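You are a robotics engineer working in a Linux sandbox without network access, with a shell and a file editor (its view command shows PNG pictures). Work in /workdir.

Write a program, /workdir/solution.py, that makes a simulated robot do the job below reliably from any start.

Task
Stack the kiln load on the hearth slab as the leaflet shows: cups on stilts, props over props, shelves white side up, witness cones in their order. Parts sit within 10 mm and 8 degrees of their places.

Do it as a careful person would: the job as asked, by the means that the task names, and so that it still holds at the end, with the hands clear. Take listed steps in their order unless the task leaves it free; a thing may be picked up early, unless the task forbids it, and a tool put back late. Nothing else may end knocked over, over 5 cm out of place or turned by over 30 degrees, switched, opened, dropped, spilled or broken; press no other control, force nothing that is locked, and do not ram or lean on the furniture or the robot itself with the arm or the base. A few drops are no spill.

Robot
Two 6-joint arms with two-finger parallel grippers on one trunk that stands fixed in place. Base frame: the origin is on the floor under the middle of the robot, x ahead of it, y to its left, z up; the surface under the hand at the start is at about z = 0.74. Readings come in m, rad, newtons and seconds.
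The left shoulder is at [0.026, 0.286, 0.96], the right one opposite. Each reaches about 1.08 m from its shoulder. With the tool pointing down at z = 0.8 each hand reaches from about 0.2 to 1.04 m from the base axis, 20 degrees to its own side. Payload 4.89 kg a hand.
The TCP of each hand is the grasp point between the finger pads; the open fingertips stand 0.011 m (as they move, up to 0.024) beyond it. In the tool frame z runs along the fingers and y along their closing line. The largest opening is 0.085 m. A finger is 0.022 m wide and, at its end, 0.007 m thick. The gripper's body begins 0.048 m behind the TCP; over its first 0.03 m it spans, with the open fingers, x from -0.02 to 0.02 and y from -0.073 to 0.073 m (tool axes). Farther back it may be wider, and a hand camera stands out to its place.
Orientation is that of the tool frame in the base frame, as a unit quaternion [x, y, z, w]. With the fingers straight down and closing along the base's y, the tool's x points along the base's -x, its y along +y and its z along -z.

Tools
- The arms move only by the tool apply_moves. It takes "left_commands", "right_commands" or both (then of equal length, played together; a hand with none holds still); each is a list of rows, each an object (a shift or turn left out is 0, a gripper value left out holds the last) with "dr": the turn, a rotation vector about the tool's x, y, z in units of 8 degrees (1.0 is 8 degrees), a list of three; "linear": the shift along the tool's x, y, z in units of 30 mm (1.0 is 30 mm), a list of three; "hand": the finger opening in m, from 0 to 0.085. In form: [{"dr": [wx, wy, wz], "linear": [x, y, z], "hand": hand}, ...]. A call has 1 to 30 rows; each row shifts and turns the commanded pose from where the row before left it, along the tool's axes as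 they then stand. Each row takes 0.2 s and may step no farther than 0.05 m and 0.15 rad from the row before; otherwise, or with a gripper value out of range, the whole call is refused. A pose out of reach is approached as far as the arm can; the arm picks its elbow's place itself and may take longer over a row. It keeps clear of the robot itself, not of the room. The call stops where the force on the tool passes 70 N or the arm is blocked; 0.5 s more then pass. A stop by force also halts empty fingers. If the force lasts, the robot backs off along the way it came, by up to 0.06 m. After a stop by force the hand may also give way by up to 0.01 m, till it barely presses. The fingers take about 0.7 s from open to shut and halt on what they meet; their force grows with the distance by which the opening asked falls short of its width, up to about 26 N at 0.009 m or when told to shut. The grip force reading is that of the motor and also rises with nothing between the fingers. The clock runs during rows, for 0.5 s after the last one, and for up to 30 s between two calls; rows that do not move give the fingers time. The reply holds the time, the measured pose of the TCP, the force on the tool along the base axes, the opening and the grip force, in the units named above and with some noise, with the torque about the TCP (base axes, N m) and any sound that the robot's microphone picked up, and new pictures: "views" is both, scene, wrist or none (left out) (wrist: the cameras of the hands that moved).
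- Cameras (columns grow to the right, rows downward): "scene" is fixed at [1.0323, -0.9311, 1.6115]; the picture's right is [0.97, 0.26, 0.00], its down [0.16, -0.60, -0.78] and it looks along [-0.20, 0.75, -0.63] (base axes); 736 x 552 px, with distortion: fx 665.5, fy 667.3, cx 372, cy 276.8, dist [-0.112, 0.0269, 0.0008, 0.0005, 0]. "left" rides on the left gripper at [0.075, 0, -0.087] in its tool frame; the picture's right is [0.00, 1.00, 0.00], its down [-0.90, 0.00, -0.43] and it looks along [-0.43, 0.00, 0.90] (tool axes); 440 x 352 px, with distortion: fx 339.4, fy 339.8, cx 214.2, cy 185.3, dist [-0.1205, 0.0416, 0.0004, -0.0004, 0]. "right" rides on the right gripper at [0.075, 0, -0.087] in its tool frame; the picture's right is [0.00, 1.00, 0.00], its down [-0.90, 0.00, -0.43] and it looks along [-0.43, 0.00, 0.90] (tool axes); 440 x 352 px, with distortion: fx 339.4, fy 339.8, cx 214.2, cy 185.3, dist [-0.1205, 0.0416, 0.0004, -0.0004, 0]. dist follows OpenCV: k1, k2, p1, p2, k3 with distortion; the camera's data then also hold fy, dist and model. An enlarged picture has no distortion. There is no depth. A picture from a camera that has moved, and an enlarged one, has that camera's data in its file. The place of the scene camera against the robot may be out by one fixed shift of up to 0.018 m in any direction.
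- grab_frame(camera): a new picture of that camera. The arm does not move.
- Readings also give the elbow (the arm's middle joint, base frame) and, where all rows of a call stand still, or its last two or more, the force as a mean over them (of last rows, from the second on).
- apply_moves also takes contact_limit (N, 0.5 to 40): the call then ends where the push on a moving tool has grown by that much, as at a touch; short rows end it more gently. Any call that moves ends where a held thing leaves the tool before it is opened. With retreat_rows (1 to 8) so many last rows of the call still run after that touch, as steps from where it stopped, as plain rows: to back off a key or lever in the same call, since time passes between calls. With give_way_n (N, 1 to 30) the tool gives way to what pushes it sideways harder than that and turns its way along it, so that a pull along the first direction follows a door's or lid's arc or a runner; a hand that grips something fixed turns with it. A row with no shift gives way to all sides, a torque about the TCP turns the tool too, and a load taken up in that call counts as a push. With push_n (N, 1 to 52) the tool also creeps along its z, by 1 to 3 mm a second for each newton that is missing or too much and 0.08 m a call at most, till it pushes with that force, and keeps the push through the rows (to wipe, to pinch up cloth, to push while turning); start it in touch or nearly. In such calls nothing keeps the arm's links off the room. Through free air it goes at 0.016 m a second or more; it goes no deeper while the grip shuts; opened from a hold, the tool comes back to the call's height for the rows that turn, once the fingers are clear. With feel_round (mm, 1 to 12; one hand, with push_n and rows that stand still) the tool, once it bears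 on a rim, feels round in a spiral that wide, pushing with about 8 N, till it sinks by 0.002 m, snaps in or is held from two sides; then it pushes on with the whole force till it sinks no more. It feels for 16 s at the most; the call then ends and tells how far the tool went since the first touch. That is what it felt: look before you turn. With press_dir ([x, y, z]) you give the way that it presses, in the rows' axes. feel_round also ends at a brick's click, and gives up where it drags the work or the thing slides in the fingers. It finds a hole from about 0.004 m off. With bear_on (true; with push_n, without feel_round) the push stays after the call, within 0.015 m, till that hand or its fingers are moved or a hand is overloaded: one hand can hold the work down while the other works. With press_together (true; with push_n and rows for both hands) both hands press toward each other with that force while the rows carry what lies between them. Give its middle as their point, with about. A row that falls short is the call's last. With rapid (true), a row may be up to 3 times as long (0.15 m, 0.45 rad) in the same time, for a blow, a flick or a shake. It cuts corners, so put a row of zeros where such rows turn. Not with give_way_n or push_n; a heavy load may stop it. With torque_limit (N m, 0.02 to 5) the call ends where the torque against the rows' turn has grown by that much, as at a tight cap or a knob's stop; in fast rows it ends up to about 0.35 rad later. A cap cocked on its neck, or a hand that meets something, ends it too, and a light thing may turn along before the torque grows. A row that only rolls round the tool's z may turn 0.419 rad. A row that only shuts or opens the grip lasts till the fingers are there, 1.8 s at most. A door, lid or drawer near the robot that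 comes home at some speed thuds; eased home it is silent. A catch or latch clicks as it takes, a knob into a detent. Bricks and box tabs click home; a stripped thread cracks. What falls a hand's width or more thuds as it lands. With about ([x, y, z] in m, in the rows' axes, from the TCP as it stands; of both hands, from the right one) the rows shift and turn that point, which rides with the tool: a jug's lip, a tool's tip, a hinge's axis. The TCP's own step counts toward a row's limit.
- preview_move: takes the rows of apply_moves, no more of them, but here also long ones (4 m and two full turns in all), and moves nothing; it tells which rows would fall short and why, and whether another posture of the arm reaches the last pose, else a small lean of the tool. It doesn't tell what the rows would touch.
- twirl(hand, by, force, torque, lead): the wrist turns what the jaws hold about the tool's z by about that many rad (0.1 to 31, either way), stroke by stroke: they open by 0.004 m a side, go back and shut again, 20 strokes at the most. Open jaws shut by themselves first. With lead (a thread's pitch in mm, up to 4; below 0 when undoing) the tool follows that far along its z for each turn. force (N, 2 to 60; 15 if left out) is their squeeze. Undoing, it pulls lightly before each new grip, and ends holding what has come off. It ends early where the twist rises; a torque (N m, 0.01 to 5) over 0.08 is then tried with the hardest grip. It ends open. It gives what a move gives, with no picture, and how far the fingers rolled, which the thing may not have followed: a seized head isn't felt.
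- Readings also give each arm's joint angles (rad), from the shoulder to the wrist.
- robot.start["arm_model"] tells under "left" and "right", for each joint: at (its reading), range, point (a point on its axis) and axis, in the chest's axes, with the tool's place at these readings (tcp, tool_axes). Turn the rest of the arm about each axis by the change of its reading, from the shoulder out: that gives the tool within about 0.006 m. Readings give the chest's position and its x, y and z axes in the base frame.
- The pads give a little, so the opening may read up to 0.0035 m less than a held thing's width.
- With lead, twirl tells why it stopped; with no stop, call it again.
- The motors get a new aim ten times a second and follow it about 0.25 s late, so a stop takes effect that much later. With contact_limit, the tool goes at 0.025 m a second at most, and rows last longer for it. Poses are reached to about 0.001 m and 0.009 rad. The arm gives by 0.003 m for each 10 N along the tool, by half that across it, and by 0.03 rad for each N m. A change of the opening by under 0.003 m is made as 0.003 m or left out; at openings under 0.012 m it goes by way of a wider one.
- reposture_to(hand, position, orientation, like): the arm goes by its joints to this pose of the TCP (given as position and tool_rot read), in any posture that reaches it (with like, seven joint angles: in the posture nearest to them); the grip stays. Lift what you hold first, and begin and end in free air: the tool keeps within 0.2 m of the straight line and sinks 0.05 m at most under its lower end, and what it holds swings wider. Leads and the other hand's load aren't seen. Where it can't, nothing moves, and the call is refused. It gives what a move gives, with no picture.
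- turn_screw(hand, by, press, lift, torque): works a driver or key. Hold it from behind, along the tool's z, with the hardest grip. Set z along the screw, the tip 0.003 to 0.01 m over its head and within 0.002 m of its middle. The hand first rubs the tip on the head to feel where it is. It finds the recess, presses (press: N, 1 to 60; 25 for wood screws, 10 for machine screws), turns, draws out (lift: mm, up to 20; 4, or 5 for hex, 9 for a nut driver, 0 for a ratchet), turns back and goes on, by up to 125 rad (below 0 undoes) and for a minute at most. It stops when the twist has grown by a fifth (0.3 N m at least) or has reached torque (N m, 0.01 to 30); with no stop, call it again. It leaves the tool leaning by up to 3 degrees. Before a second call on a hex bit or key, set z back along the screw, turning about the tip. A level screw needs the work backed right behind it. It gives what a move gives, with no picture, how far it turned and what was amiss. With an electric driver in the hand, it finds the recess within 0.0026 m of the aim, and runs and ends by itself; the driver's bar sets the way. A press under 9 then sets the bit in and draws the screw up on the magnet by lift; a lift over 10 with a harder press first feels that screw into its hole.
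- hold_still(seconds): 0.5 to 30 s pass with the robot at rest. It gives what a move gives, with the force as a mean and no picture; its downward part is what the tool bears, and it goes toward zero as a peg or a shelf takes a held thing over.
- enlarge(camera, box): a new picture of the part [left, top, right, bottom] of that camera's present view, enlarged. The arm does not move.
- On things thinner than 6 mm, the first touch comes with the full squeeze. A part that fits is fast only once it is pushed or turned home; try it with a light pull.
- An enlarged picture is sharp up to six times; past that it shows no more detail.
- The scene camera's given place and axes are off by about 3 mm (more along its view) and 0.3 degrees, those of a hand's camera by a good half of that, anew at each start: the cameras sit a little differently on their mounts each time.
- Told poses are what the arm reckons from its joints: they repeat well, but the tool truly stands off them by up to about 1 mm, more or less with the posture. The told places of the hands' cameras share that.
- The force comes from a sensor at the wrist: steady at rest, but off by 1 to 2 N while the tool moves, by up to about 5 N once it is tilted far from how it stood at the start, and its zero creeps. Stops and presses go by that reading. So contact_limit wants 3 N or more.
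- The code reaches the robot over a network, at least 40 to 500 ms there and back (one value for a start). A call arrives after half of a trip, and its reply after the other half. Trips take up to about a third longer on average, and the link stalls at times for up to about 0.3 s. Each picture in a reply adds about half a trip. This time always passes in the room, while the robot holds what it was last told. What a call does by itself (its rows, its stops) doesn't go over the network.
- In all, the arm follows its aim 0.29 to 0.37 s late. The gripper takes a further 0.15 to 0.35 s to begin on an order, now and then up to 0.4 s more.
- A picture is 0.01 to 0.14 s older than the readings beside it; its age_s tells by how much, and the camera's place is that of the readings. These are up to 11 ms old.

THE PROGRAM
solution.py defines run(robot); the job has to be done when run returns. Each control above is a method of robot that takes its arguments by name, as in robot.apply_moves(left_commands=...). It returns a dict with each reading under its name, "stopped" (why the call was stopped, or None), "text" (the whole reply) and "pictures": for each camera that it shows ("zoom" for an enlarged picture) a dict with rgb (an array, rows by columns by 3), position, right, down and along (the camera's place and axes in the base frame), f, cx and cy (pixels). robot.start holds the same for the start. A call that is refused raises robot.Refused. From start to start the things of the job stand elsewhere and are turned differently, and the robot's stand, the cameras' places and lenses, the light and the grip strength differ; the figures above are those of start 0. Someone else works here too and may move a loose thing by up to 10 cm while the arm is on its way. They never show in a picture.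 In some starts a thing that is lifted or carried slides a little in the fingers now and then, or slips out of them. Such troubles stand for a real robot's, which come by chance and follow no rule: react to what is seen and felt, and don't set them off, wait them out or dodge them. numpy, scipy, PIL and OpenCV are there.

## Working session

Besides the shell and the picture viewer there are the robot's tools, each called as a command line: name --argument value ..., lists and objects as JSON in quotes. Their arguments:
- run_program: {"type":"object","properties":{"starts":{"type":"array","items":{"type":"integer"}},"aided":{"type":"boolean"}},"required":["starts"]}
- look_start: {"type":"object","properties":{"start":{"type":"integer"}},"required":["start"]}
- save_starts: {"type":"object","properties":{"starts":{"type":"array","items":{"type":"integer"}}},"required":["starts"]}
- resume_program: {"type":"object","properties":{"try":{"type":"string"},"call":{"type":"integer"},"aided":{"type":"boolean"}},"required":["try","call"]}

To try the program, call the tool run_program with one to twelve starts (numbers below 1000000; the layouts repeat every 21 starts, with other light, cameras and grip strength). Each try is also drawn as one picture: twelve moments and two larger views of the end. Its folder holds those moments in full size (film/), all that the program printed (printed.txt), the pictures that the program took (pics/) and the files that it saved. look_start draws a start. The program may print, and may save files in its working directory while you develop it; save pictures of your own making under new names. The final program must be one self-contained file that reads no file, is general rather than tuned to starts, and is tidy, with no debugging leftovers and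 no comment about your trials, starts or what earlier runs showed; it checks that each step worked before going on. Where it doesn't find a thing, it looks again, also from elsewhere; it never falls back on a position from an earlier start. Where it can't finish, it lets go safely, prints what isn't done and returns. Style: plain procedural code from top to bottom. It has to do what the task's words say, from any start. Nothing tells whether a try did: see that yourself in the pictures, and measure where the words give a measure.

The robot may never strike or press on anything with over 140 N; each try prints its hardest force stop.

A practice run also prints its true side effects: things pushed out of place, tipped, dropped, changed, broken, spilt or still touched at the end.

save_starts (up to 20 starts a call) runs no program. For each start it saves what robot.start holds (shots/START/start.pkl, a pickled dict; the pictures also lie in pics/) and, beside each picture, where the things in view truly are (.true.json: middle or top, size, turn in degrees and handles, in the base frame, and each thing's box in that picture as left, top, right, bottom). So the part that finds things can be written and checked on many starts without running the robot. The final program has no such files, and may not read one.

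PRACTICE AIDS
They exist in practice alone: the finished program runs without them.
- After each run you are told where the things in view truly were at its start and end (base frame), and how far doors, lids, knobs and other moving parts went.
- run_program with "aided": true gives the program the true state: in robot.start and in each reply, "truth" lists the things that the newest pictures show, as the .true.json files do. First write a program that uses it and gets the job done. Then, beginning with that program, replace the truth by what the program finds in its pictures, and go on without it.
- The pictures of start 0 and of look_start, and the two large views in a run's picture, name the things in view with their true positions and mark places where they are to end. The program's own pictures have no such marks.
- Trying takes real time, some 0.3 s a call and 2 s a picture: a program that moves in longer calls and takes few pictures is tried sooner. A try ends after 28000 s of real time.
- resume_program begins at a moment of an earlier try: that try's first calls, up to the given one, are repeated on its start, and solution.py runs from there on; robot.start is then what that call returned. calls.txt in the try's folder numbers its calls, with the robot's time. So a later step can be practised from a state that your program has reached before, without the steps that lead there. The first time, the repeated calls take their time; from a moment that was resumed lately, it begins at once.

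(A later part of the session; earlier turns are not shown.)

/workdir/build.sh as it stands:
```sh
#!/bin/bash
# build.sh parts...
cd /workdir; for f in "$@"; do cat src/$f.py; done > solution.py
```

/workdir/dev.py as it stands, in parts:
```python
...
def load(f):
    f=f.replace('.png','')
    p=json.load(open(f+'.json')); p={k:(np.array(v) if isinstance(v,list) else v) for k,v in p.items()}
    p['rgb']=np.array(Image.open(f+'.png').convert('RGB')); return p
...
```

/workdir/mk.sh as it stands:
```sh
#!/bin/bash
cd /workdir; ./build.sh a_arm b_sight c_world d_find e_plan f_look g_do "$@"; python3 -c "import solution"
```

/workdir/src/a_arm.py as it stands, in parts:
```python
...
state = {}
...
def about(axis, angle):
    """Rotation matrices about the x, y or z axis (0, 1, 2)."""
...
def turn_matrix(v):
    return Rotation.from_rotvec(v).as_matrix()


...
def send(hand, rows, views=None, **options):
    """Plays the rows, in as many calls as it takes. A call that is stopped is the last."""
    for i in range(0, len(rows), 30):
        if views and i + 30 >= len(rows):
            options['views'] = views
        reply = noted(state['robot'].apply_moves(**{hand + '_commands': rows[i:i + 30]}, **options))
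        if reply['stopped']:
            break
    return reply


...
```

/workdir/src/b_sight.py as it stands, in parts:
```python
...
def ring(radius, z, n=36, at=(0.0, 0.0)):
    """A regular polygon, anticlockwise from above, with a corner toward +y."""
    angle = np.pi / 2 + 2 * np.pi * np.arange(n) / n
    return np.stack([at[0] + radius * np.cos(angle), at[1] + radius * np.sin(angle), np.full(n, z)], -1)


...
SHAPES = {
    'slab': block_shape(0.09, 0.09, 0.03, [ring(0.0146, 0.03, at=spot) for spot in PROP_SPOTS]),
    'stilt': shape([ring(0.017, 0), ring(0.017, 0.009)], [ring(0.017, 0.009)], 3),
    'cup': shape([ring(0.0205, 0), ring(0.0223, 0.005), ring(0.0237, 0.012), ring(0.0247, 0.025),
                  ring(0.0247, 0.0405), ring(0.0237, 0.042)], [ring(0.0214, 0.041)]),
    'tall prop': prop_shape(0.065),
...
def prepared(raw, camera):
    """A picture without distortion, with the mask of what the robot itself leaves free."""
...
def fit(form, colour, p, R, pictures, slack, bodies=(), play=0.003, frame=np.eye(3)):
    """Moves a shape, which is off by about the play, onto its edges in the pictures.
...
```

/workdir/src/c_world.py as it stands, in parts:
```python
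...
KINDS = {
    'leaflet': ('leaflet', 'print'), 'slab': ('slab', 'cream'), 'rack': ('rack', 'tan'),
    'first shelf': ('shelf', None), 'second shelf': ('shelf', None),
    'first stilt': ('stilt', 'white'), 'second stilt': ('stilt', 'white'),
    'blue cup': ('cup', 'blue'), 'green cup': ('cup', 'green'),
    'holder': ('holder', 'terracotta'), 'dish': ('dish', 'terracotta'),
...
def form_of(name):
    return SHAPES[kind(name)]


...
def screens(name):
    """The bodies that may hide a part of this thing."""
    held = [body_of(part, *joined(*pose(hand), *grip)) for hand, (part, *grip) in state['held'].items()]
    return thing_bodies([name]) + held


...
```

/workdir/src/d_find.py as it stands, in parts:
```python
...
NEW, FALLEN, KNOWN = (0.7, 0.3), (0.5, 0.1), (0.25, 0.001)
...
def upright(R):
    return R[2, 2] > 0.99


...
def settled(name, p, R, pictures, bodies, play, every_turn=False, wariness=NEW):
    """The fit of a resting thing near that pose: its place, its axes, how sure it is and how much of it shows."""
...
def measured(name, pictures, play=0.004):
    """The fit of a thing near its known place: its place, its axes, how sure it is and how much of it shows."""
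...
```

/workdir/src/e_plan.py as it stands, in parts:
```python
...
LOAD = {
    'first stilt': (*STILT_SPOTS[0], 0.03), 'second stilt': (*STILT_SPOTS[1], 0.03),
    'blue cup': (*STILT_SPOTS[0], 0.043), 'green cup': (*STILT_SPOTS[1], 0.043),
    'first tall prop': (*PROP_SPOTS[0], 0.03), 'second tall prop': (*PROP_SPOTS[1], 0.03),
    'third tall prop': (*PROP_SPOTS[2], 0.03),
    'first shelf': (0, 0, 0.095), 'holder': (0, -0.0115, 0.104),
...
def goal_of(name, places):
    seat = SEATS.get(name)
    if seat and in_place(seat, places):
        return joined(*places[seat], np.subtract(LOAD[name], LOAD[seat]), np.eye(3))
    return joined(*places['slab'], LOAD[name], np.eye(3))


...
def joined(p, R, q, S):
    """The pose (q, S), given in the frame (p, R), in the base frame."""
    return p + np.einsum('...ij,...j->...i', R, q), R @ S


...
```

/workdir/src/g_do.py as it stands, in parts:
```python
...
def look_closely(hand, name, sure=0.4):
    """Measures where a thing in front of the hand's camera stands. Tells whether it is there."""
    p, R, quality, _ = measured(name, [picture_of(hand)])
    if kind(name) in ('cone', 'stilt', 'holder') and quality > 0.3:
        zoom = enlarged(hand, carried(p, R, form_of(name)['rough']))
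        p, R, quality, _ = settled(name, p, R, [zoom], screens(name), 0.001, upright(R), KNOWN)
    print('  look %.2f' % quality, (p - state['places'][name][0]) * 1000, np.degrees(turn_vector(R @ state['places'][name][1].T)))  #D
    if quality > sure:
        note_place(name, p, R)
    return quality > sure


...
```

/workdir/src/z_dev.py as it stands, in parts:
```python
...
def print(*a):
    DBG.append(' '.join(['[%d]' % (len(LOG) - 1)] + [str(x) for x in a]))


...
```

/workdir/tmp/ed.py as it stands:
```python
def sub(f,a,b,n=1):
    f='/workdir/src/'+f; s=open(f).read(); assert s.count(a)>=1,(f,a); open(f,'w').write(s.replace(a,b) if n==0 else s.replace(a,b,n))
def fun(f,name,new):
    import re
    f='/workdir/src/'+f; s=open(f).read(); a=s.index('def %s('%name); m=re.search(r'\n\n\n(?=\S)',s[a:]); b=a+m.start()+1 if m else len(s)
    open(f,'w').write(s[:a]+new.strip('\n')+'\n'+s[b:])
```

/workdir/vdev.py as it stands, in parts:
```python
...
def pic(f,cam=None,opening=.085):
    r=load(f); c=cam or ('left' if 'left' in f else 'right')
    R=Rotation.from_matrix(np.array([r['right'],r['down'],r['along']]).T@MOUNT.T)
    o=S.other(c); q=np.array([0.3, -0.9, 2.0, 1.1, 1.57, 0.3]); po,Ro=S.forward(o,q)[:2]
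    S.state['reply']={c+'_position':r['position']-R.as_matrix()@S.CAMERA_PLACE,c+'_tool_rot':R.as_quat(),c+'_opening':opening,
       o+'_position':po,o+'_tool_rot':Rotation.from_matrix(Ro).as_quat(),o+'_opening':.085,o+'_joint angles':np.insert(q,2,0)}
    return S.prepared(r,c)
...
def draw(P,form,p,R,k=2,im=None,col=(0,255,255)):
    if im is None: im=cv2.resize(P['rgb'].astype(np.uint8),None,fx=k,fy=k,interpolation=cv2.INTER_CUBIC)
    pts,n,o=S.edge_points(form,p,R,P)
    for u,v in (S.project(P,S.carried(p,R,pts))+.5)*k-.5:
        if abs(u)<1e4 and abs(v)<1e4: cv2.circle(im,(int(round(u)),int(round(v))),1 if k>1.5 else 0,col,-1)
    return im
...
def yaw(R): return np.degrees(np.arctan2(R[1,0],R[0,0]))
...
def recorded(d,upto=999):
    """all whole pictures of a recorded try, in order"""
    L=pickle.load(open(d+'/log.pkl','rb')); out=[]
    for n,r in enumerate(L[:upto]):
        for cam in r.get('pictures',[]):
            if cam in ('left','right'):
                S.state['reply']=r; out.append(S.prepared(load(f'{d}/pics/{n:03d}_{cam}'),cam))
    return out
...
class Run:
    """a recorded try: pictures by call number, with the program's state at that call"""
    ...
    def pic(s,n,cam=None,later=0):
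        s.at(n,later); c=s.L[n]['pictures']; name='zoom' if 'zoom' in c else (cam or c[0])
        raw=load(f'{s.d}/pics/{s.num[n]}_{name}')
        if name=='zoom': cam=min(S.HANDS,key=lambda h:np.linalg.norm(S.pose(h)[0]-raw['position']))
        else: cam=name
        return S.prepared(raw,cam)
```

View /workdir/tmp/m.png

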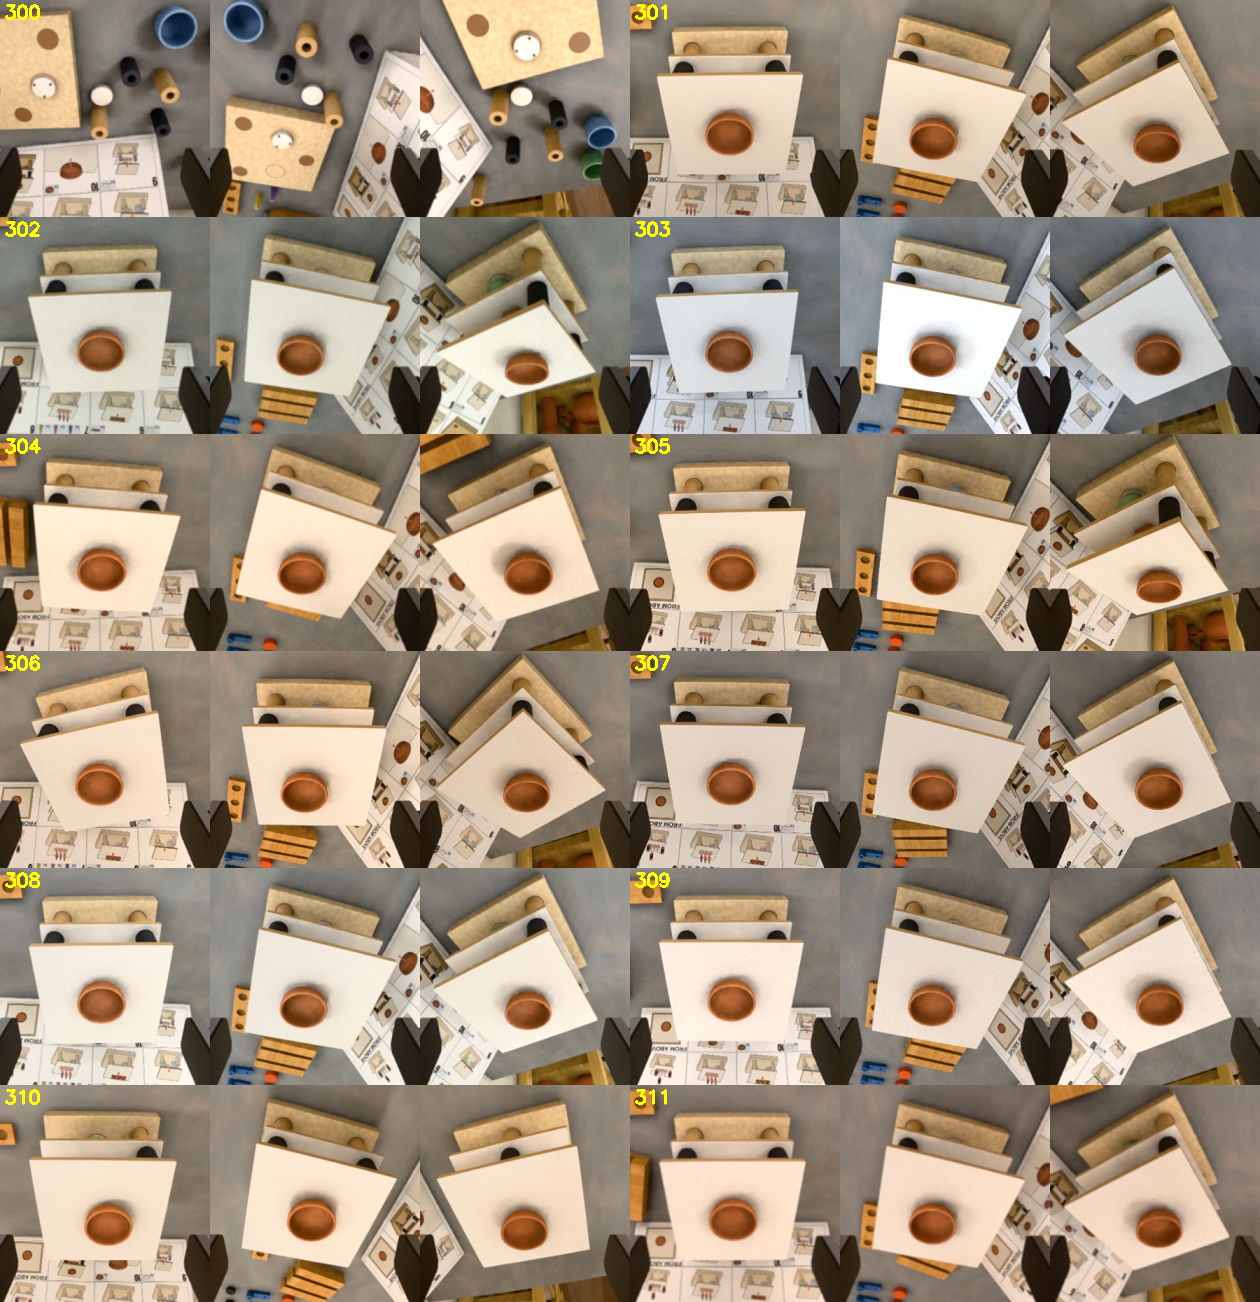

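```bash
cd /workdir; cat > tmp/slips.py <<'E'
import sys,glob,pickle,numpy as np
np.set_printoptions(precision=3,suppress=True,linewidth=200)
tot=0; seen=set()
for d in sorted(glob.glob('/workdir/runs/0[2345]*_start*')):
    try: L=pickle.load(open(d+'/log.pkl','rb'))
    except Exception: continue
    if L[0]['t']>1 or len(L)<50: continue
    if any('TEST' in (r.get('stopped') or '') for r in L): continue
    if 'DROP, DROP_SHARE, DROPPED, LUCK = (), ' not in open(d+'/solution.py').read() and 'DROP' in open(d+'/solution.py').read(): continue
    tot+=1
    for n,r in enumerate(L):
        if 'left the tool' in (r.get('stopped') or ''):
            h='right' if 'right hand' in r['stopped'] else 'left'
            held=r.get('state',{}).get('held',{}).get(h,['?'])[0]
            key=held.split()[-1]; p=np.array(r[h+'_position'])
            T=None
            for x in L[n+1:n+6]:
                C=[t for t in x.get('truth') or [] if key in t['name'] and np.linalg.norm((t['centre']-p)[:2])<0.15]
                if C: T=min(C,key=lambda t:np.linalg.norm((t['centre']-p)[:2])); break
            last=open(d+'/dbg.txt').read().strip().split('\n')[-2][:40] if glob.glob(d+'/dbg.txt') else ''
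            print(d[-12:],n,held,'z %.3f'%p[2],T and (T['centre'],T['tilt']),last)
print(tot)
E
python3 -c "exec(open('tmp/slips.py').read())"
```

```text
/031_start42 107 third tall prop z 0.943 ([0.735, -0.051, 0.768], 123) [208] Not done: third tall prop, first s
/031_start44 128 first shelf z 0.963 ([1.034, -0.129, 0.826], 90) [229] Not done: first shelf, holder, yel
/033_start68 87 third tall prop z 0.844 ([0.592, 0.139, 0.765], 0) [281] Not done: holder, yellow cone, pin
039_start119 76 first tall prop z 0.852 ([0.512, 0.189, 0.772], 0) [287] The load is stacked.
039_start123 207 second short prop z 0.894 ([0.661, -0.003, 0.765], 0) [270] The load is stacked.
042_start130 88 second tall prop z 0.883 ([0.722, 0.161, 0.752], 90) [298] The load is stacked.
042_start145 216 first short prop z 0.855 ([0.667, 0.266, 0.752], 90) [291] The load is stacked.
042_start146 124 first shelf z 0.956 ([1.021, -0.109, 0.826], 90) [296] The load is stacked.
049_start253 244 second shelf z 0.956 ([1.037, -0.141, 0.826], 90) [281] The load is stacked.
049_start254 254 second shelf z 0.944 ([1.084, -0.143, 0.826], 90) [293] The load is stacked.
053_start261 225 third short prop z 0.891 ([0.681, 0.368, 0.752], 90) [301] The load is stacked.
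053_start265 54 blue cup z 0.815 ([0.627, -0.103, 0.761], 0) [525] Not done: pink cone, purple cone, 
053_start265 248 second shelf z 1.148 ([0.804, 0.034, 0.839], 0) [525] Not done: pink cone, purple cone, 
054_start275 146 holder z 0.786 ([0.645, -0.044, 0.746], 0) [296] The load is stacked.
054_start276 65 green cup z 0.876 ([0.5, 0.249, 0.762], 86) [278] The load is stacked.
054_start277 232 first short prop z 0.938 ([0.651, 0.068, 0.752], 90) [318] The load is stacked.
056_start266 29 first stilt z 0.885 ([0.676, -0.068, 0.753], 27) [309] The load is stacked.
056_start266 163 holder z 0.788 ([0.581, -0.329, 0.746], 0) [309] The load is stacked.
056_start284 29 first stilt z 0.855 ([0.599, 0.129, 0.746], 0) [291] The load is stacked.
056_start284 142 holder z 0.819 ([0.625, -0.018, 0.746], 0) [291] The load is stacked.
90
```

```bash
cd /workdir; ls runs/057_start307/pics | grep zoom.png | tr '\n' ' '; cat mont.py; awk '{print $1,$2,$4}' runs/057_start307/calls.txt | sed -n 140,300p | tr '\n' ';' | sed 's/apply_moves/m/g'
```

```text
036_zoom.png 050_zoom.png 052_zoom.png 066_zoom.png 166_zoom.png 179_zoom.png 181_zoom.png 189_zoom.png 193_zoom.png 199_zoom.png 200_zoom.png 203_zoom.png 210_zoom.png 215_zoom.png 220_zoom.png 224_zoom.png 229_zoom.png 234_zoom.png 241_zoom.png 245_zoom.png 250_zoom.png 254_zoom.png 260_zoom.png 264_zoom.png 271_zoom.png 275_zoom.png 281_zoom.png 285_zoom.png 290_zoom.png 291_zoom.png 293_zoom.png 305_zoom.png 307_zoom.png 316_zoom.png 320_zoom.png 325_zoom.png 326_zoom.png 328_zoom.png 336_zoom.png 340_zoom.png 345_zoom.png 346_zoom.png import sys, numpy as np
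from PIL import Image, ImageDraw
def mont(files,out,cols=3,scale=1.0,label=True):
    ims=[Image.open(f).convert('RGB') if isinstance(f,str) else Image.fromarray(f) for f in files]
    ims=[i.resize((int(i.width*scale),int(i.height*scale)),Image.BICUBIC) for i in ims]
    w=max(i.width for i in ims);h=max(i.height for i in ims)
    M=Image.new('RGB',(w*cols,h*((len(ims)+cols-1)//cols)))
    for k,i in enumerate(ims):
        if label and isinstance(files[k],str): ImageDraw.Draw(i).text((3,3),files[k].split('/')[-1],fill=(255,0,255))
        M.paste(i,((k%cols)*w,(k//cols)*h))
    M.save(out)
if __name__=='__main__':
    mont(sys.argv[4:],sys.argv[1],int(sys.argv[2]),float(sys.argv[3]))
140 449.1 m;141 451.1 m;142 453.1 m;143 455.0 m;144 455.2 enlarge;145 459.9 m;146 460.1 enlarge;147 461.9 m;148 464.7 m;149 467.0 m;150 468.8 m;151 473.4 m;152 474.6 m;153 474.7 enlarge;154 475.8 m;155 477.8 m;156 479.8 m;157 479.9 enlarge;158 482.6 m;159 486.4 m;160 488.6 m;161 490.5 m;162 490.7 enlarge;163 491.0 enlarge;164 500.0 m;165 501.2 m;166 501.5 enlarge;167 503.8 m;168 506.8 m;169 508.9 m;170 510.9 m;171 512.0 m;172 514.1 m;173 514.3 enlarge;174 515.3 m;175 517.5 m;176 519.7 m;177 519.7 enlarge;178 522.5 m;179 524.2 m;180 525.7 m;181 526.8 m;182 526.9 enlarge;183 527.9 m;184 530.1 m;185 532.2 m;186 532.2 enlarge;187 534.9 m;188 537.1 m;189 538.5 m;190 539.8 m;191 540.0 enlarge;192 540.9 m;193 543.2 m;194 545.2 m;195 545.3 enlarge;196 547.9 m;197 549.6 m;198 551.1 m;199 552.4 m;200 554.0 m;201 555.9 m;202 556.1 enlarge;203 557.1 m;204 559.4 m;205 561.2 m;206 561.2 enlarge;207 563.9 m;208 565.4 m;209 566.9 m;210 567.9 m;211 568.1 enlarge;212 569.1 m;213 571.4 m;214 573.1 m;215 573.1 enlarge;216 575.8 m;217 577.7 m;218 579.1 m;219 580.2 m;220 580.4 enlarge;221 581.3 m;222 583.5 m;223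 585.6 m;224 585.6 enlarge;225 588.5 m;226 590.5 m;227 592.2 m;228 593.4 m;229 595.6 m;230 597.5 m;231 597.7 enlarge;232 598.6 m;233 600.7 m;234 602.8 m;235 602.9 enlarge;236 605.7 m;237 607.5 m;238 609.0 m;239 610.2 m;240 610.5 enlarge;241 611.4 m;242 613.7 m;243 615.4 m;244 615.5 enlarge;245 618.1 m;246 622.6 m;247 624.7 m;248 626.7 m;249 626.9 enlarge;250 627.1 enlarge;251 633.2 m;252 633.4 enlarge;253 634.8 m;254 637.6 m;255 639.8 m;256 641.1 m;257 642.1 m;258 643.1 m;259 645.3 m;260 647.5 m;261 649.5 m;262 651.6 m;263 651.8 enlarge;264 655.5 m;265 655.7 enlarge;266 657.7 m;267 660.6 m;268 662.9 m;269 664.7 m;270 671.5 m;271 675.0 m;272 676.7 m;273 676.9 enlarge;274 677.9 m;275 679.9 m;276 682.0 m;277 682.1 enlarge;278 684.8 m;279 688.9 m;280 690.9 m;281 693.0 m;282 693.1 enlarge;283 693.4 enlarge;284 697.3 m;285 697.5 enlarge;286 699.1 m;287 701.9 m;288 704.0 m;289 705.6 m;290 709.9 m;291 711.6 m;292 711.8 enlarge;293 712.8 m;294 714.9 m;295 717.0 m;296 717.1 enlarge;297 719.8 m;298 723.6 m;299 725.8 m;300 727.6 m;
```

```bash
cd /workdir; P=runs/057_start307/pics; python3 mont.py tmp/m.png 5 0.36 $(for n in 189 193 199 200 203 210 215 220 224 229 234 241 245 250 254 260 264 271 275 281 285 290 291 293 305; do echo $P/${n}_zoom.png; done); python3 -c "
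from PIL import Image; print(Image.open('/workdir/tmp/m.png').size)"
```

```text
(790, 630)
```

View /workdir/tmp/m.png

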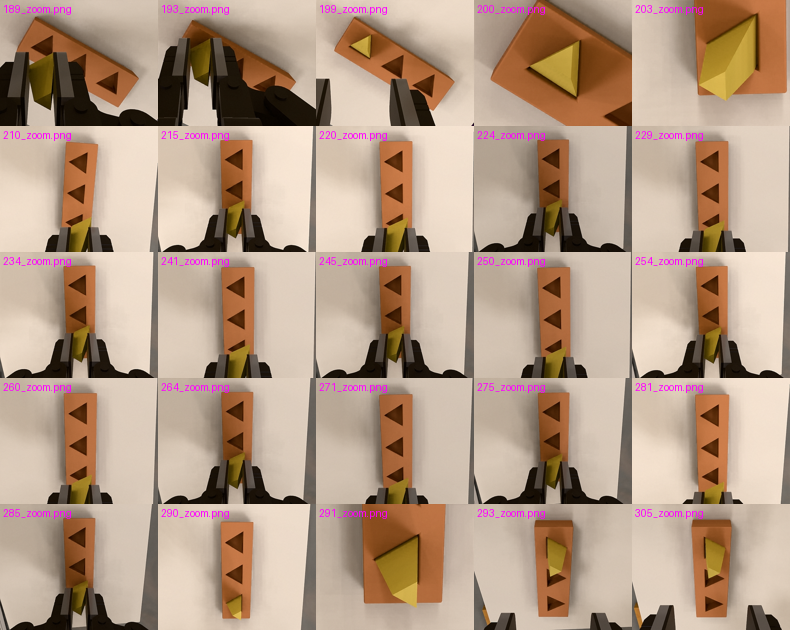

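```bash
cd /workdir; ./mk.sh z_dev; python3 - <<'E'
from vdev import *
np.set_printoptions(precision=1,suppress=True,linewidth=200)
d='runs/057_start307/pics/'
print(sorted(f for f in os.listdir(d) if f[:3] in('197','198','199','200','201','202','203') and f.endswith('png')))
S.state['grey']['right']=np.array([130,125,122.])
W=pic(d+'198_right',opening=0.028); 
def zoom(n):
    return S.prepared(load(d+'%d_zoom'%n),'right')
Z=zoom(199); Z2=zoom(200)
slab=(np.array([0.803,0.031,0.74]),S.about(2,np.radians(-45)))
S.state['places']={'slab':slab}
h=S.goal_of('holder',S.state['places'])
h=S.settled('holder',*h,[W],[],0.004,wariness=S.KNOWN); print(h[0]*1000,yaw(h[1]),h[2:])
h=S.settled('holder',*h[:2],[Z],[],0.001,wariness=S.KNOWN); print(h[0]*1000,yaw(h[1]),h[2:])
S.state['places']['holder']=h[:2]
g=S.joined(*h[:2],np.subtract(S.LOAD['yellow cone'],S.LOAD['holder']),np.eye(3))
ims=[]
for t in (-4,0,4):
    S.state['places']['yellow cone']=(g[0],g[1]@S.about(2,np.radians(t)))
    c=S.measured('yellow cone',[W]); print('whole',(c[0]-g[0])*1000,yaw(c[1])-yaw(g[1]),c[2:])
    c=S.settled('yellow cone',*c[:2],[Z2],S.screens('yellow cone'),0.001,True,S.KNOWN); print('  zoom',(c[0]-g[0])*1000,yaw(c[1])-yaw(g[1]),c[2:])
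im=draw(Z2,S.SHAPES['cone'],*c[:2],k=2); im=draw(Z2,S.SHAPES['holder'],*h[:2],k=2,im=im,col=(255,0,255))
Image.fromarray(im).save('tmp/m.png')
E
grep -h -B1 -A1 "  off" runs/05[346]*/dbg.txt | grep -B0 "off" | wc -l; python3 - <<'E'
import glob,re,numpy as np
A=[]
for f in glob.glob('/workdir/runs/0[45]*/dbg.txt'):
    L=open(f).read().split('\n'); cur=None
    for l in L:
        m=re.match(r'\[\d+\] (\w+ [a-z ]+?|holder|dish) (right|left) ',l)
        if m: cur=(m.group(1),'aside' in l)
        m=re.match(r'\[\d+\]   off \[(.*)\] (\S+)',l)
        if m and cur and 'cone' in cur[0] and not cur[1]:
            v=np.array(m.group(1).split(),float); a=(float(m.group(2))+60)%120-60; A.append((np.linalg.norm(v),a,f[-22:-8],l))
print(len(A)); a=np.array([x[1] for x in A]); print(np.percentile(np.abs(a),[50,90,99]))
for x in A:
    if x[0]>2.5 or abs(x[1])>5: print(x)
E
```

```text
['197_right.png', '199_zoom.png', '200_zoom.png', '202_right.png', '203_zoom.png']
1255
254
[0.5   1.6   2.388]
(np.float64(4.684015371452148), -0.7999999999999972, 's/040_start119', '[45]   off [ 1.3 -4.5  0. ] -0.8')
(np.float64(2.570992026436488), 0.8000000000000114, 's/042_start131', '[194]   off [ 2.5 -0.6  0. ] 120.8')
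(np.float64(9.88382517044894), -0.9000000000000057, 's/043_start142', '[200]   off [8.8 4.5 0. ] -120.9')
(np.float64(2.5612496949731396), 0.5999999999999943, 's/054_start278', '[205]   off [ 2.  -1.6  0. ] 120.6')
(np.float64(2.5079872407968904), -0.3999999999999986, 's/053_start268', '[178]   off [2.5 0.2 0. ] -0.4')
(np.float64(2.9546573405388314), -0.4000000000000057, 's/049_start257', '[185]   off [ 2.7 -1.2  0. ] 119.6')
(np.float64(2.6019223662515376), 0.0, 's/049_start249', '[160]   off [ 2.6  0.1 -0. ] 0.0')
(np.float64(5.096076922496363), -0.5, 's/044_start155', '[190]   off [1.4 4.9 0. ] 119.5')
(np.float64(2.7294688127912363), -0.10000000000000142, 's/053_start260', '[160]   off [0.4 2.7 0. ] -0.1')
(np.float64(3.1064449134018135), -1.6999999999999886, 's/054_start281', '[169]   off [1.7 2.6 0. ] 118.3')
(np.float64(2.701851217221259), 0.5, 's/053_start262', '[178]   off [-2.1 -1.7  0. ] 0.5')
(np.float64(7.034912934784623), -1.6000000000000014, 's/043_start140', '[172]   off [-0.7  7.   0. ] -1.6')
(np.float64(7.831347265956222), -0.5, 's/043_start140', '[264]   off [ 0.7 -7.8  0. ] -0.5')
(np.float64(3.492849839314596), -1.2000000000000028, 's/043_start140', '[317]   off [0.8 3.4 0. ] -121.2')
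(np.float64(3.3541019662496843), 1.1999999999999886, 's/043_start143', '[205]   off [0.6 3.3 0. ] 121.2')Traceback (most recent call last):
  File "<stdin>", line 6, in <module>
  File "/workdir/vdev.py", line 9, in pic
    r=load(f); c=cam or ('left' if 'left' in f else 'right')
  File "/workdir/dev.py", line 7, in load
    p=json.load(open(f+'.json')); p={k:(np.array(v) if isinstance(v,list) else v) for k,v in p.items()}
                ~~~~^^^^^^^^^^^
FileNotFoundError: [Errno 2] No such file or directory: 'runs/057_start307/pics/198_right.json'
```

View /workdir/tmp/m.png

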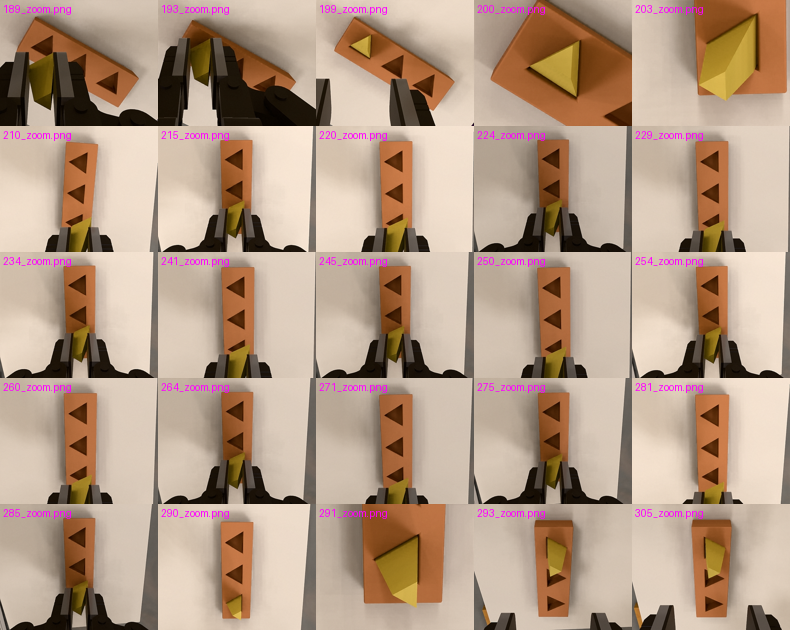

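```bash
cd /workdir; python3 - <<'E'
from vdev import *
np.set_printoptions(precision=1,suppress=True,linewidth=200)
d='runs/057_start307/pics/'
S.state['grey']['right']=np.array([130,125,122.])
pic(d+'202_right',opening=0.028)
W=pic(d+'197_right',opening=0.028); 
def zoom(n):
    return S.prepared(load(d+'%d_zoom'%n),'right')
Z=zoom(199); Z2=zoom(200)
slab=(np.array([0.803,0.031,0.74]),S.about(2,np.radians(-45)))
S.state['places']={'slab':slab}
h=S.goal_of('holder',S.state['places'])
h=S.settled('holder',*h,[W],[],0.004,wariness=S.KNOWN); print(h[0]*1000,yaw(h[1]),h[2:])
h=S.settled('holder',*h[:2],[Z],[],0.001,wariness=S.KNOWN); print(h[0]*1000,yaw(h[1]),h[2:])
S.state['places']['holder']=h[:2]
g=S.joined(*h[:2],np.subtract(S.LOAD['yellow cone'],S.LOAD['holder']),np.eye(3))
ims=[]
for t in (-4,0,4):
    S.state['places']['yellow cone']=(g[0],g[1]@S.about(2,np.radians(t)))
    c=S.measured('yellow cone',[W]); print('whole',(c[0]-g[0])*1000,yaw(c[1])-yaw(g[1]),c[2:])
    c=S.settled('yellow cone',*c[:2],[Z2],S.screens('yellow cone'),0.001,True,S.KNOWN); print('  zoom',(c[0]-g[0])*1000,yaw(c[1])-yaw(g[1]),c[2:])
im=draw(Z2,S.SHAPES['cone'],*c[:2],k=2); im=draw(Z2,S.SHAPES['holder'],*h[:2],k=2,im=im,col=(255,0,255))
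Image.fromarray(im).save('tmp/m.png')
E
```

```text
[791.7  26.5 844. ] -45.614855217476084 (np.float64(0.8825581379520056), np.float64(0.7545126353790613))
[791.8  26.2 844. ] -45.64037030473067 (np.float64(0.8851257377907474), np.float64(0.7581227436823105))
whole [ 1.   2.8 -0. ] -1.1570209504686133 (np.float64(0.7755464164955562), np.float64(0.7796610169491526))
  zoom [ 1.7  3.6 -0. ] -1.642699260295359 (np.float64(0.6581255256773829), np.float64(0.7926829268292683))
whole [ 1.   2.8 -0. ] -1.0952273206928496 (np.float64(0.7764359311797695), np.float64(0.7796610169491526))
  zoom [ 1.7  3.6 -0. ] -1.6825863006870705 (np.float64(0.6585780323433263), np.float64(0.7926829268292683))
whole [ 1.   2.8 -0. ] -0.9710769449980816 (np.float64(0.7762758913961593), np.float64(0.7796610169491526))
  zoom [ 1.7  3.6 -0. ] -1.6052580894117412 (np.float64(0.6574924968324706), np.float64(0.7926829268292683))
```

View /workdir/tmp/m.png

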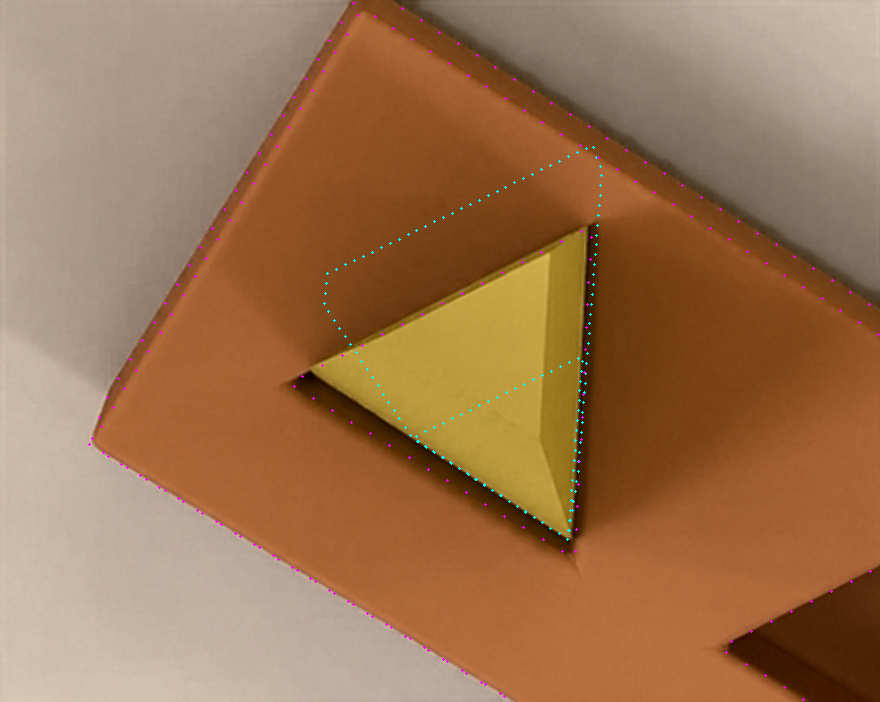

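```bash
cd /workdir; python3 - <<'E'
exec(open('tmp/ed.py').read())
sub('g_do.py','''        p, R, quality, _ = settled(name, p, R, [zoom], screens(name), 0.001, upright(R), KNOWN)
''','''        p, R, quality, _ = max((settled(name, *start, [zoom], screens(name), 0.001, upright(R), KNOWN)
                                for start in ((p, R), state['places'][name])), key=lambda option: option[2])
''')
E
./mk.sh z_dev; python3 - <<'E'
from vdev import *
np.set_printoptions(precision=1,suppress=True,linewidth=200)
d='runs/057_start307/pics/'
S.state['grey']['right']=np.array([130,125,122.])
pic(d+'202_right',opening=0.028)
W=pic(d+'197_right',opening=0.028); 
def zoom(n):
    return S.prepared(load(d+'%d_zoom'%n),'right')
Z=zoom(199); Z2=zoom(200)
slab=(np.array([0.803,0.031,0.74]),S.about(2,np.radians(-45)))
S.state['places']={'slab':slab}
h=S.goal_of('holder',S.state['places'])
h=S.settled('holder',*h,[W],[],0.004,wariness=S.KNOWN)
h=S.settled('holder',*h[:2],[Z],[],0.001,wariness=S.KNOWN)
S.state['places']['holder']=h[:2]
g=S.joined(*h[:2],np.subtract(S.LOAD['yellow cone'],S.LOAD['holder']),np.eye(3))
for off in [np.zeros(3),*S.ring(0.001,0,4)]:
    c=S.settled('yellow cone',g[0]+off,g[1],[W],S.screens('yellow cone'),0.004,False,S.KNOWN); print('whole',(c[0]-g[0])*1000,yaw(c[1])-yaw(g[1]),c[2:])
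    c=S.settled('yellow cone',g[0]+off,g[1],[Z2],S.screens('yellow cone'),0.001,True,S.KNOWN); print('  zoom',(c[0]-g[0])*1000,yaw(c[1])-yaw(g[1]),c[2:])
E
```

```text
whole [ 1.   2.8 -0. ] -1.0952273206928496 (np.float64(0.7764359311797695), np.float64(0.7796610169491526))
  zoom [ 0.8  0.6 -0. ] -2.69327565335805 (np.float64(0.4049068722501593), np.float64(0.7950310559006211))
whole [ 1.   2.8 -0. ] -1.1028101613505186 (np.float64(0.7762481793543629), np.float64(0.7796610169491526))
  zoom [ 1.5  2.5 -0. ] 0.03667461051450971 (np.float64(0.6473194210602624), np.float64(0.7901234567901234))
whole [ 1.   2.8 -0. ] -0.8787470216528206 (np.float64(0.7762732028657753), np.float64(0.7796610169491526))
  zoom [ 0.5  0.6 -0. ] -0.005452060240216383 (np.float64(0.3787156256011694), np.float64(0.79375))
whole [-1.  -1.9  0. ] -7.3074929351728315 (np.float64(0.33766250069037645), np.float64(0.7833333333333333))
  zoom [ 0.1 -0.8  0. ] 0.04019165348850606 (np.float64(0.3243283866424304), np.float64(0.7924528301886793))
whole [ 1.   2.8 -0. ] -1.0941363588715447 (np.float64(0.7759491835776597), np.float64(0.7796610169491526))
  zoom [ 1.8  2.1 -0. ] -1.4824518993338458 (np.float64(0.6009347414999004), np.float64(0.7901234567901234))
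```

```bash
cd /workdir; python3 - <<'E'
exec(open('tmp/ed.py').read())
sub('g_do.py','''        p, R, quality, _ = max((settled(name, *start, [zoom], screens(name), 0.001, upright(R), KNOWN)
                                for start in ((p, R), state['places'][name])), key=lambda option: option[2])
''','''        p, R, quality, _ = settled(name, p, R, [zoom], screens(name), 0.001, upright(R), KNOWN)
''')
E
./mk.sh z_dev; python3 - <<'E'
import glob,re,numpy as np
A=[]
for f in sorted(glob.glob('/workdir/runs/0[45]*/dbg.txt')):
    L=open(f).read().split('\n'); cur=None
    for i,l in enumerate(L):
        m=re.match(r'\[\d+\] (\w+ [a-z ]+?|holder|dish) (right|left) ',l)
        if m: cur=(m.group(1),'aside' in l)
        m=re.match(r'\[\d+\]   off \[(.*)\] (\S+)',l)
        if m and cur and 'cone' in cur[0] and not cur[1] and 'look' in L[i-1]:
            A.append((float(L[i-1].split()[2]),f[-20:-8],cur[0],L[i-1]))
A.sort(); print(len(A),np.percentile([a[0] for a in A],[5,10,50,90]))
for a in A[:16]: print(a)
E
grep -h "   end " runs/05[346]*/dbg.txt | awk '{print $4,$5,$6,$7,$8,$9,$10,$11}' | head -30
```

```text
254 [0.81 0.83 0.88 0.92]
(0.74, '044_start152', 'purple cone', '[225]   look 0.74 [-0.9  0.9  0. ] [0.  0.  0.4]')
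(0.74, '054_start279', 'purple cone', '[212]   look 0.74 [0.  1.5 0. ] [-0.   0.  -0.8]')
(0.76, '054_start278', 'purple cone', '[244]   look 0.76 [-1.2  0.7  0. ] [0.  0.  0.2]')
(0.77, '042_start126', 'yellow cone', '[157]   look 0.77 [-1.2 -0.6  0. ] [-0.  -0.  -0.7]')
(0.77, '053_start267', 'purple cone', '[198]   look 0.77 [-0.1  1.2  0. ] [ 0.  -0.  -0.1]')
(0.79, '043_start140', 'purple cone', '[336]   look 0.79 [-0.1  1.2  0. ] [-0.   0.   0.5]')
(0.79, '048_start193', 'yellow cone', '[184]   look 0.79 [-0.1 -1.8  0. ] [ 0.   0.  -0.5]')
(0.8, '042_start126', 'purple cone', '[192]   look 0.80 [-0.1  1.3  0. ] [-0.   0.   0.4]')
(0.8, '049_start253', 'yellow cone', '[162]   look 0.80 [-0.4  0.5  0. ] [-0. -0.  0.]')
(0.81, '042_start128', 'yellow cone', '[172]   look 0.81 [1.  0.1 0. ] [-0.  0. -1.]')
(0.81, '042_start130', 'yellow cone', '[192]   look 0.81 [-0.4 -0.5  0. ] [ 0.   0.  -0.9]')
(0.81, '043_start135', 'yellow cone', '[171]   look 0.81 [1.2 0.  0. ] [-0.  -0.  -2.5]')
(0.81, '049_start253', 'pink cone', '[182]   look 0.81 [-1.4  1.   0. ] [-0.  0. -0.]')
(0.81, '056_start285', 'yellow cone', '[161]   look 0.81 [-0.5 -1.6  0. ] [-0.  -0.   1.4]')
(0.82, '042_start127', 'pink cone', '[174]   look 0.82 [0.4 1.9 0. ] [-0.   0.   0.4]')
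(0.82, '043_start140', 'pink cone', '[317]   look 0.82 [0.2 2.4 0. ] [-0.   0.   0.3]')
[-0.2 -0.2 0.2] [0.1 0.8 1.2]  
[-0.1 -0.6 -0.3] [0.2 0.9 0.8]  
[-0.5 0.1 -1. ] [1. 0.3 0.1] 
[ 0.6 -0. 0. ] [-1.6 -0.4 -0.2]
[-0.8 0.9 0.4] [-1. -0.4 -0.5]  
[-0.6 -0.5 -1. ] [-1.3 -0.1 -0.4] 
[-0.3 0.5 0.5] [1.2 1.6 2. ] 
[-0.6 -0.4 -0.1] [1.2 0.5 0.3]  
[ 0.1 0.4 -0.6] [0.2 0.5 0.6] 
[ 0.3 -0.6 -0.1] [0.3 0.2 0.3] 
[ 0.2 -0. -0.9] [ 0.9 0.3 -0.1]
[ 0.1 0.2 -0.8] [ 1.7 -0.1 -0.3]
[-0.2 0.5 -0.4] [-1.1 -0.2 -0.6]  
[-1.6 0. 0.3] [0.3 0.4 0.4]  
[-0.1 -0. -0.2] [-0.1 0.8 0. ] 
[-0.6 0.4 0.3] [ 0.7 -0.2 0.2] 
[-0.4 -0. -1. ] [-0.2 -1. -0.2] 
[-0.8 0.6 0.5] [-0.2 -1.6 0.5]  
[0.2 0.1 0.2] [-0.4 -1.3 -0.4]  
[-0.2 0.6 0.8] [-0.2 -0.9 -0.7]  
[ 0.2 -0. 0.3] [ 0. -1.2 -0.6]
[-0.3 -0.3 0.4] [-0.3 1. 0.3]  
[-0.5 -0.5 -0.6] [-0.5 0.5 0.6]  
[ 0.6 -0.3 -0.1] [0. 0.5 0.4] 
[ 0.3 -0.1 -0. ] [0.3 1.3 0.3]
[ 0.2 -0.2 -0.9] [-0.4 0.6 1.6] 
[-0.8 -0.5 -0.8] [0.5 0.5 0.8]  
[ 0. 0.5 -0.4] [ 0.5 -0.3 0.1]
[-0.3 -0.3 -0.1] [-0.1 -0.2 -0.2]  
[ 0.2 0.1 -0.3] [ 0.9 -1. -0.3]
```

View /workdir/tmp/m2.png

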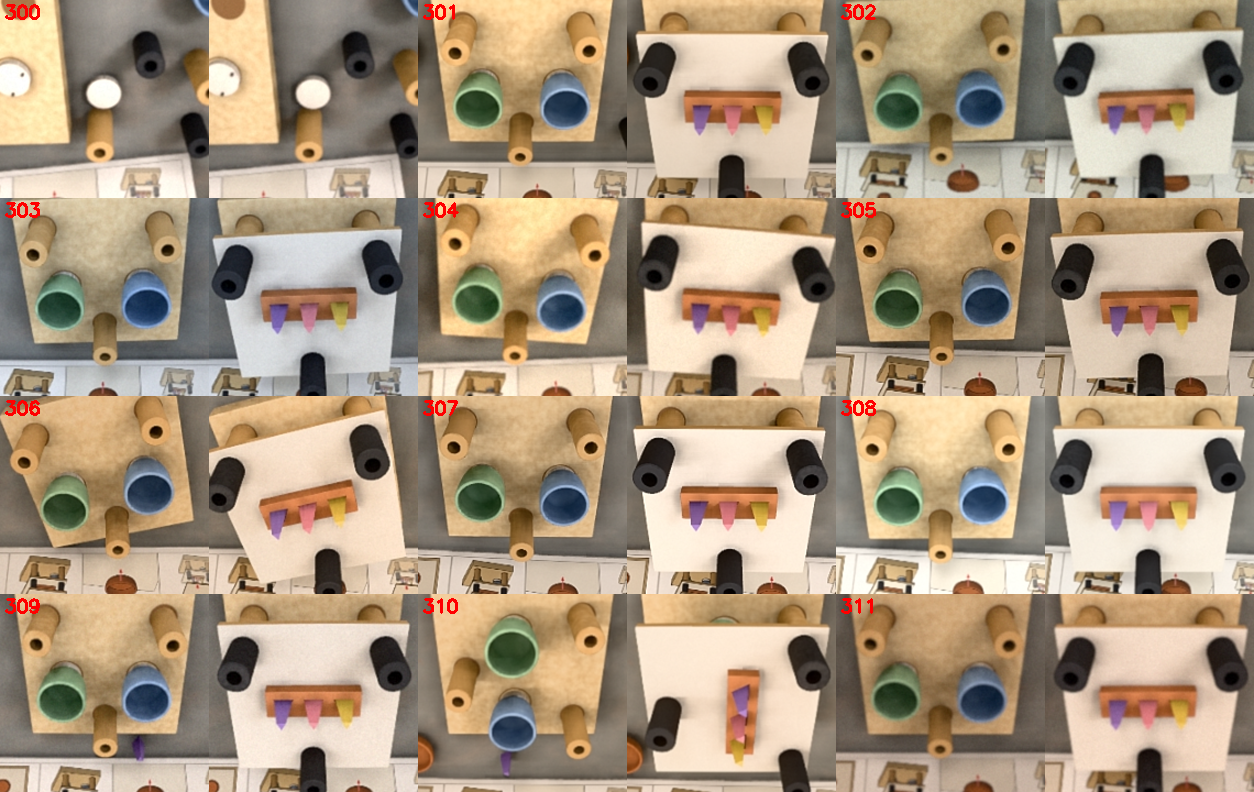

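```bash
cd /workdir; cat > tmp/lean.py <<'E'
from vdev import *
import re,time
np.set_printoptions(precision=1,suppress=True,linewidth=200)
ASKEW=np.array([0.002,0.002,0.003,0.15,0.15,0.05])
def leaning(name,p,R,zoom):
    fits=[]
    for lean in S.ring(0.2,0,6):
        at,axes=p+0.008*S.UP,S.turn_matrix(R@lean)@R
        for play in (0.002,0.001):
            at,axes,q,_=S.fit(S.form_of(name),S.KINDS[name][1],at,axes,[zoom],ASKEW,S.screens(name),play)
        fits.append((q,at,axes))
    return max(fits,key=lambda f:f[0])
def tilt(R): return np.degrees(np.arccos(min(1,R[2,2])))
if PART==0:
    d='runs/057_start307/pics/'
    S.state['grey']['right']=np.array([130,125,122.])
    pic(d+'202_right',opening=0.028)
    W=pic(d+'197_right',opening=0.028); 
    Z=S.prepared(load(d+'199_zoom'),'right'); Z2=S.prepared(load(d+'200_zoom'),'right')
    S.state['places']={'slab':(np.array([0.803,0.031,0.74]),S.about(2,np.radians(-45)))}
    h=S.goal_of('holder',S.state['places'])
    h=S.settled('holder',*h,[W],[],0.004,wariness=S.KNOWN); h=S.settled('holder',*h[:2],[Z],[],0.001,wariness=S.KNOWN)
    S.state['places']['holder']=h[:2]
    g=S.joined(*h[:2],np.subtract(S.LOAD['yellow cone'],S.LOAD['holder']),np.eye(3))
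    q,at,axes=leaning('yellow cone',*g,Z2); print('307',q,(at-g[0])*1000,tilt(axes))
    Image.fromarray(draw(Z2,S.SHAPES['cone'],at,axes,k=2)).save('tmp/m.png')
rows=[]
for f in sorted(glob.glob('/workdir/runs/0[45]*/dbg.txt'))[PART::2]:
    L=open(f).read().split('\n'); cur=None; r=None
    for i,l in enumerate(L):
        m=re.match(r'\[\d+\] (\w+ [a-z ]+?|holder|dish) (right|left) ',l)
        if m: cur=(m.group(1),'aside' in l)
        m=re.match(r'\[(\d+)\]   off \[(.*)\] (\S+)',l)
        if m and cur and 'cone' in cur[0] and not cur[1] and 'look' in L[i-1]:
            n=int(m.group(1))
            try:
                r=r or Run(f.split('/')[-2]); Z=r.pic(n)
                if 'zoom' not in r.L[n]['pictures']: continue
                g=S.goal_of(cur[0],S.state['places'])
            except Exception as e: continue
            q0=float(L[i-1].split()[2]); q,at,axes=leaning(cur[0],*g,Z)
            rows.append((q-q0,q0,q,tilt(axes),(at-g[0])*1000,f[-20:-8],n))
rows.sort(key=lambda r:-r[0]); print(len(rows))
for r in rows[:10]: print('%.2f %.2f %.2f tilt %.1f'%r[:4],*r[4:])
print('tilted:')
for r in [r for r in rows if r[3]>4.4][:10]: print('%.2f %.2f %.2f tilt %.1f'%r[:4],*r[4:])
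E
(python3 -c "PART=0;exec(open('tmp/lean.py').read())" > tmp/o0.txt 2>&1 &  python3 -c "PART=1;exec(open('tmp/lean.py').read())" > tmp/o1.txt 2>&1; wait); cat tmp/o0.txt tmp/o1.txt
```

```text
307 0.8386602021507038 [-0.   0.7  5.5] 6.670625593062096
125
0.09 0.76 0.85 tilt 7.3 [-0.6 -0.5  7.4] 054_start278 244
0.03 0.84 0.87 tilt 0.4 [-0.9  0.9  3.5] 042_start126 174
0.03 0.90 0.93 tilt 0.4 [ 0.5 -0.8  4. ] 043_start139 215
0.03 0.89 0.92 tilt 0.5 [0.4 1.2 3.5] 043_start151 249
0.02 0.90 0.92 tilt 0.7 [-0.7 -0.2  1.4] 043_start141 159
0.02 0.90 0.92 tilt 0.8 [0.9 0.1 3.2] 044_start154 212
0.02 0.84 0.86 tilt 0.7 [-2.4  1.2  5.2] 042_start128 205
0.02 0.81 0.83 tilt 0.4 [-0.4 -1.2  3.5] 043_start135 171
0.01 0.88 0.89 tilt 1.5 [-1.4  1.6  6.4] 044_start147 189
0.01 0.90 0.91 tilt 1.5 [ 0.5 -0.8  6.4] 044_start154 293
tilted:
0.09 0.76 0.85 tilt 7.3 [-0.6 -0.5  7.4] 054_start278 244
-0.04 0.77 0.73 tilt 17.2 [-1.7 -1.3  8.1] 042_start126 157
-0.06 0.81 0.75 tilt 16.8 [-0.7 -1.4  8.2] 056_start285 161
-0.07 0.81 0.74 tilt 17.0 [-1.5  2.9  8.9] 049_start253 182
-0.09 0.80 0.71 tilt 17.8 [-0.5  1.4  7.4] 042_start126 192
-0.11 0.83 0.72 tilt 16.8 [-1.3  0.9  6.3] 043_start135 191
-0.12 0.79 0.67 tilt 17.8 [-0.1 -2.4  7.1] 048_start193 184
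-0.13 0.82 0.69 tilt 17.2 [-1.4 -1.5  7.4] 043_start143 167
-0.13 0.83 0.70 tilt 16.8 [-0.3  1.   8.7] 054_start276 208
-0.14 0.82 0.68 tilt 17.1 [-0.1  1.5  8.5] 049_start253 203
128
0.11 0.74 0.85 tilt 6.5 [-0.4  0.5  6.8] 044_start152 225
0.05 0.85 0.90 tilt 0.9 [ 0.9 -1.1  5.3] 053_start265 206
0.05 0.90 0.95 tilt 1.0 [ 0.9 -0.2  3.6] 042_start133 174
0.04 0.84 0.88 tilt 0.6 [ 1.6 -1.7  5.6] 056_start286 198
0.04 0.85 0.89 tilt 0.4 [-0.7  0.7  4. ] 054_start273 177
0.03 0.88 0.91 tilt 0.4 [ 1.2 -0.4  4.3] 042_start133 191
0.03 0.84 0.87 tilt 0.9 [ 1.1 -0.7  4.6] 056_start265 199
0.02 0.86 0.88 tilt 0.2 [-0.1  0.1  2.8] 054_start277 206
0.02 0.88 0.90 tilt 0.5 [-0.6  0.9  4.7] 043_start149 228
0.01 0.83 0.84 tilt 6.4 [ 0.3 -1.4  6.6] 042_start131 228
tilted:
0.11 0.74 0.85 tilt 6.5 [-0.4  0.5  6.8] 044_start152 225
0.01 0.83 0.84 tilt 6.4 [ 0.3 -1.4  6.6] 042_start131 228
-0.08 0.79 0.71 tilt 17.4 [-0.2  1.9  7.7] 043_start140 336
-0.09 0.82 0.73 tilt 17.1 [-1.   2.3  6.5] 042_start127 174
-0.09 0.83 0.74 tilt 15.9 [1.5 0.4 7.8] 044_start174 202
-0.11 0.83 0.72 tilt 14.6 [-0.9  0.2  6.4] 054_start281 188
-0.13 0.82 0.69 tilt 17.9 [-0.3  2.1  7.8] 043_start140 317
-0.13 0.74 0.61 tilt 13.9 [0.1 0.5 9.5] 054_start279 212
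-0.13 0.84 0.71 tilt 18.2 [-0.1  1.7  9.6] 042_start127 191
-0.14 0.82 0.68 tilt 15.5 [-0.4  0.5  8.9] 044_start152 206
```

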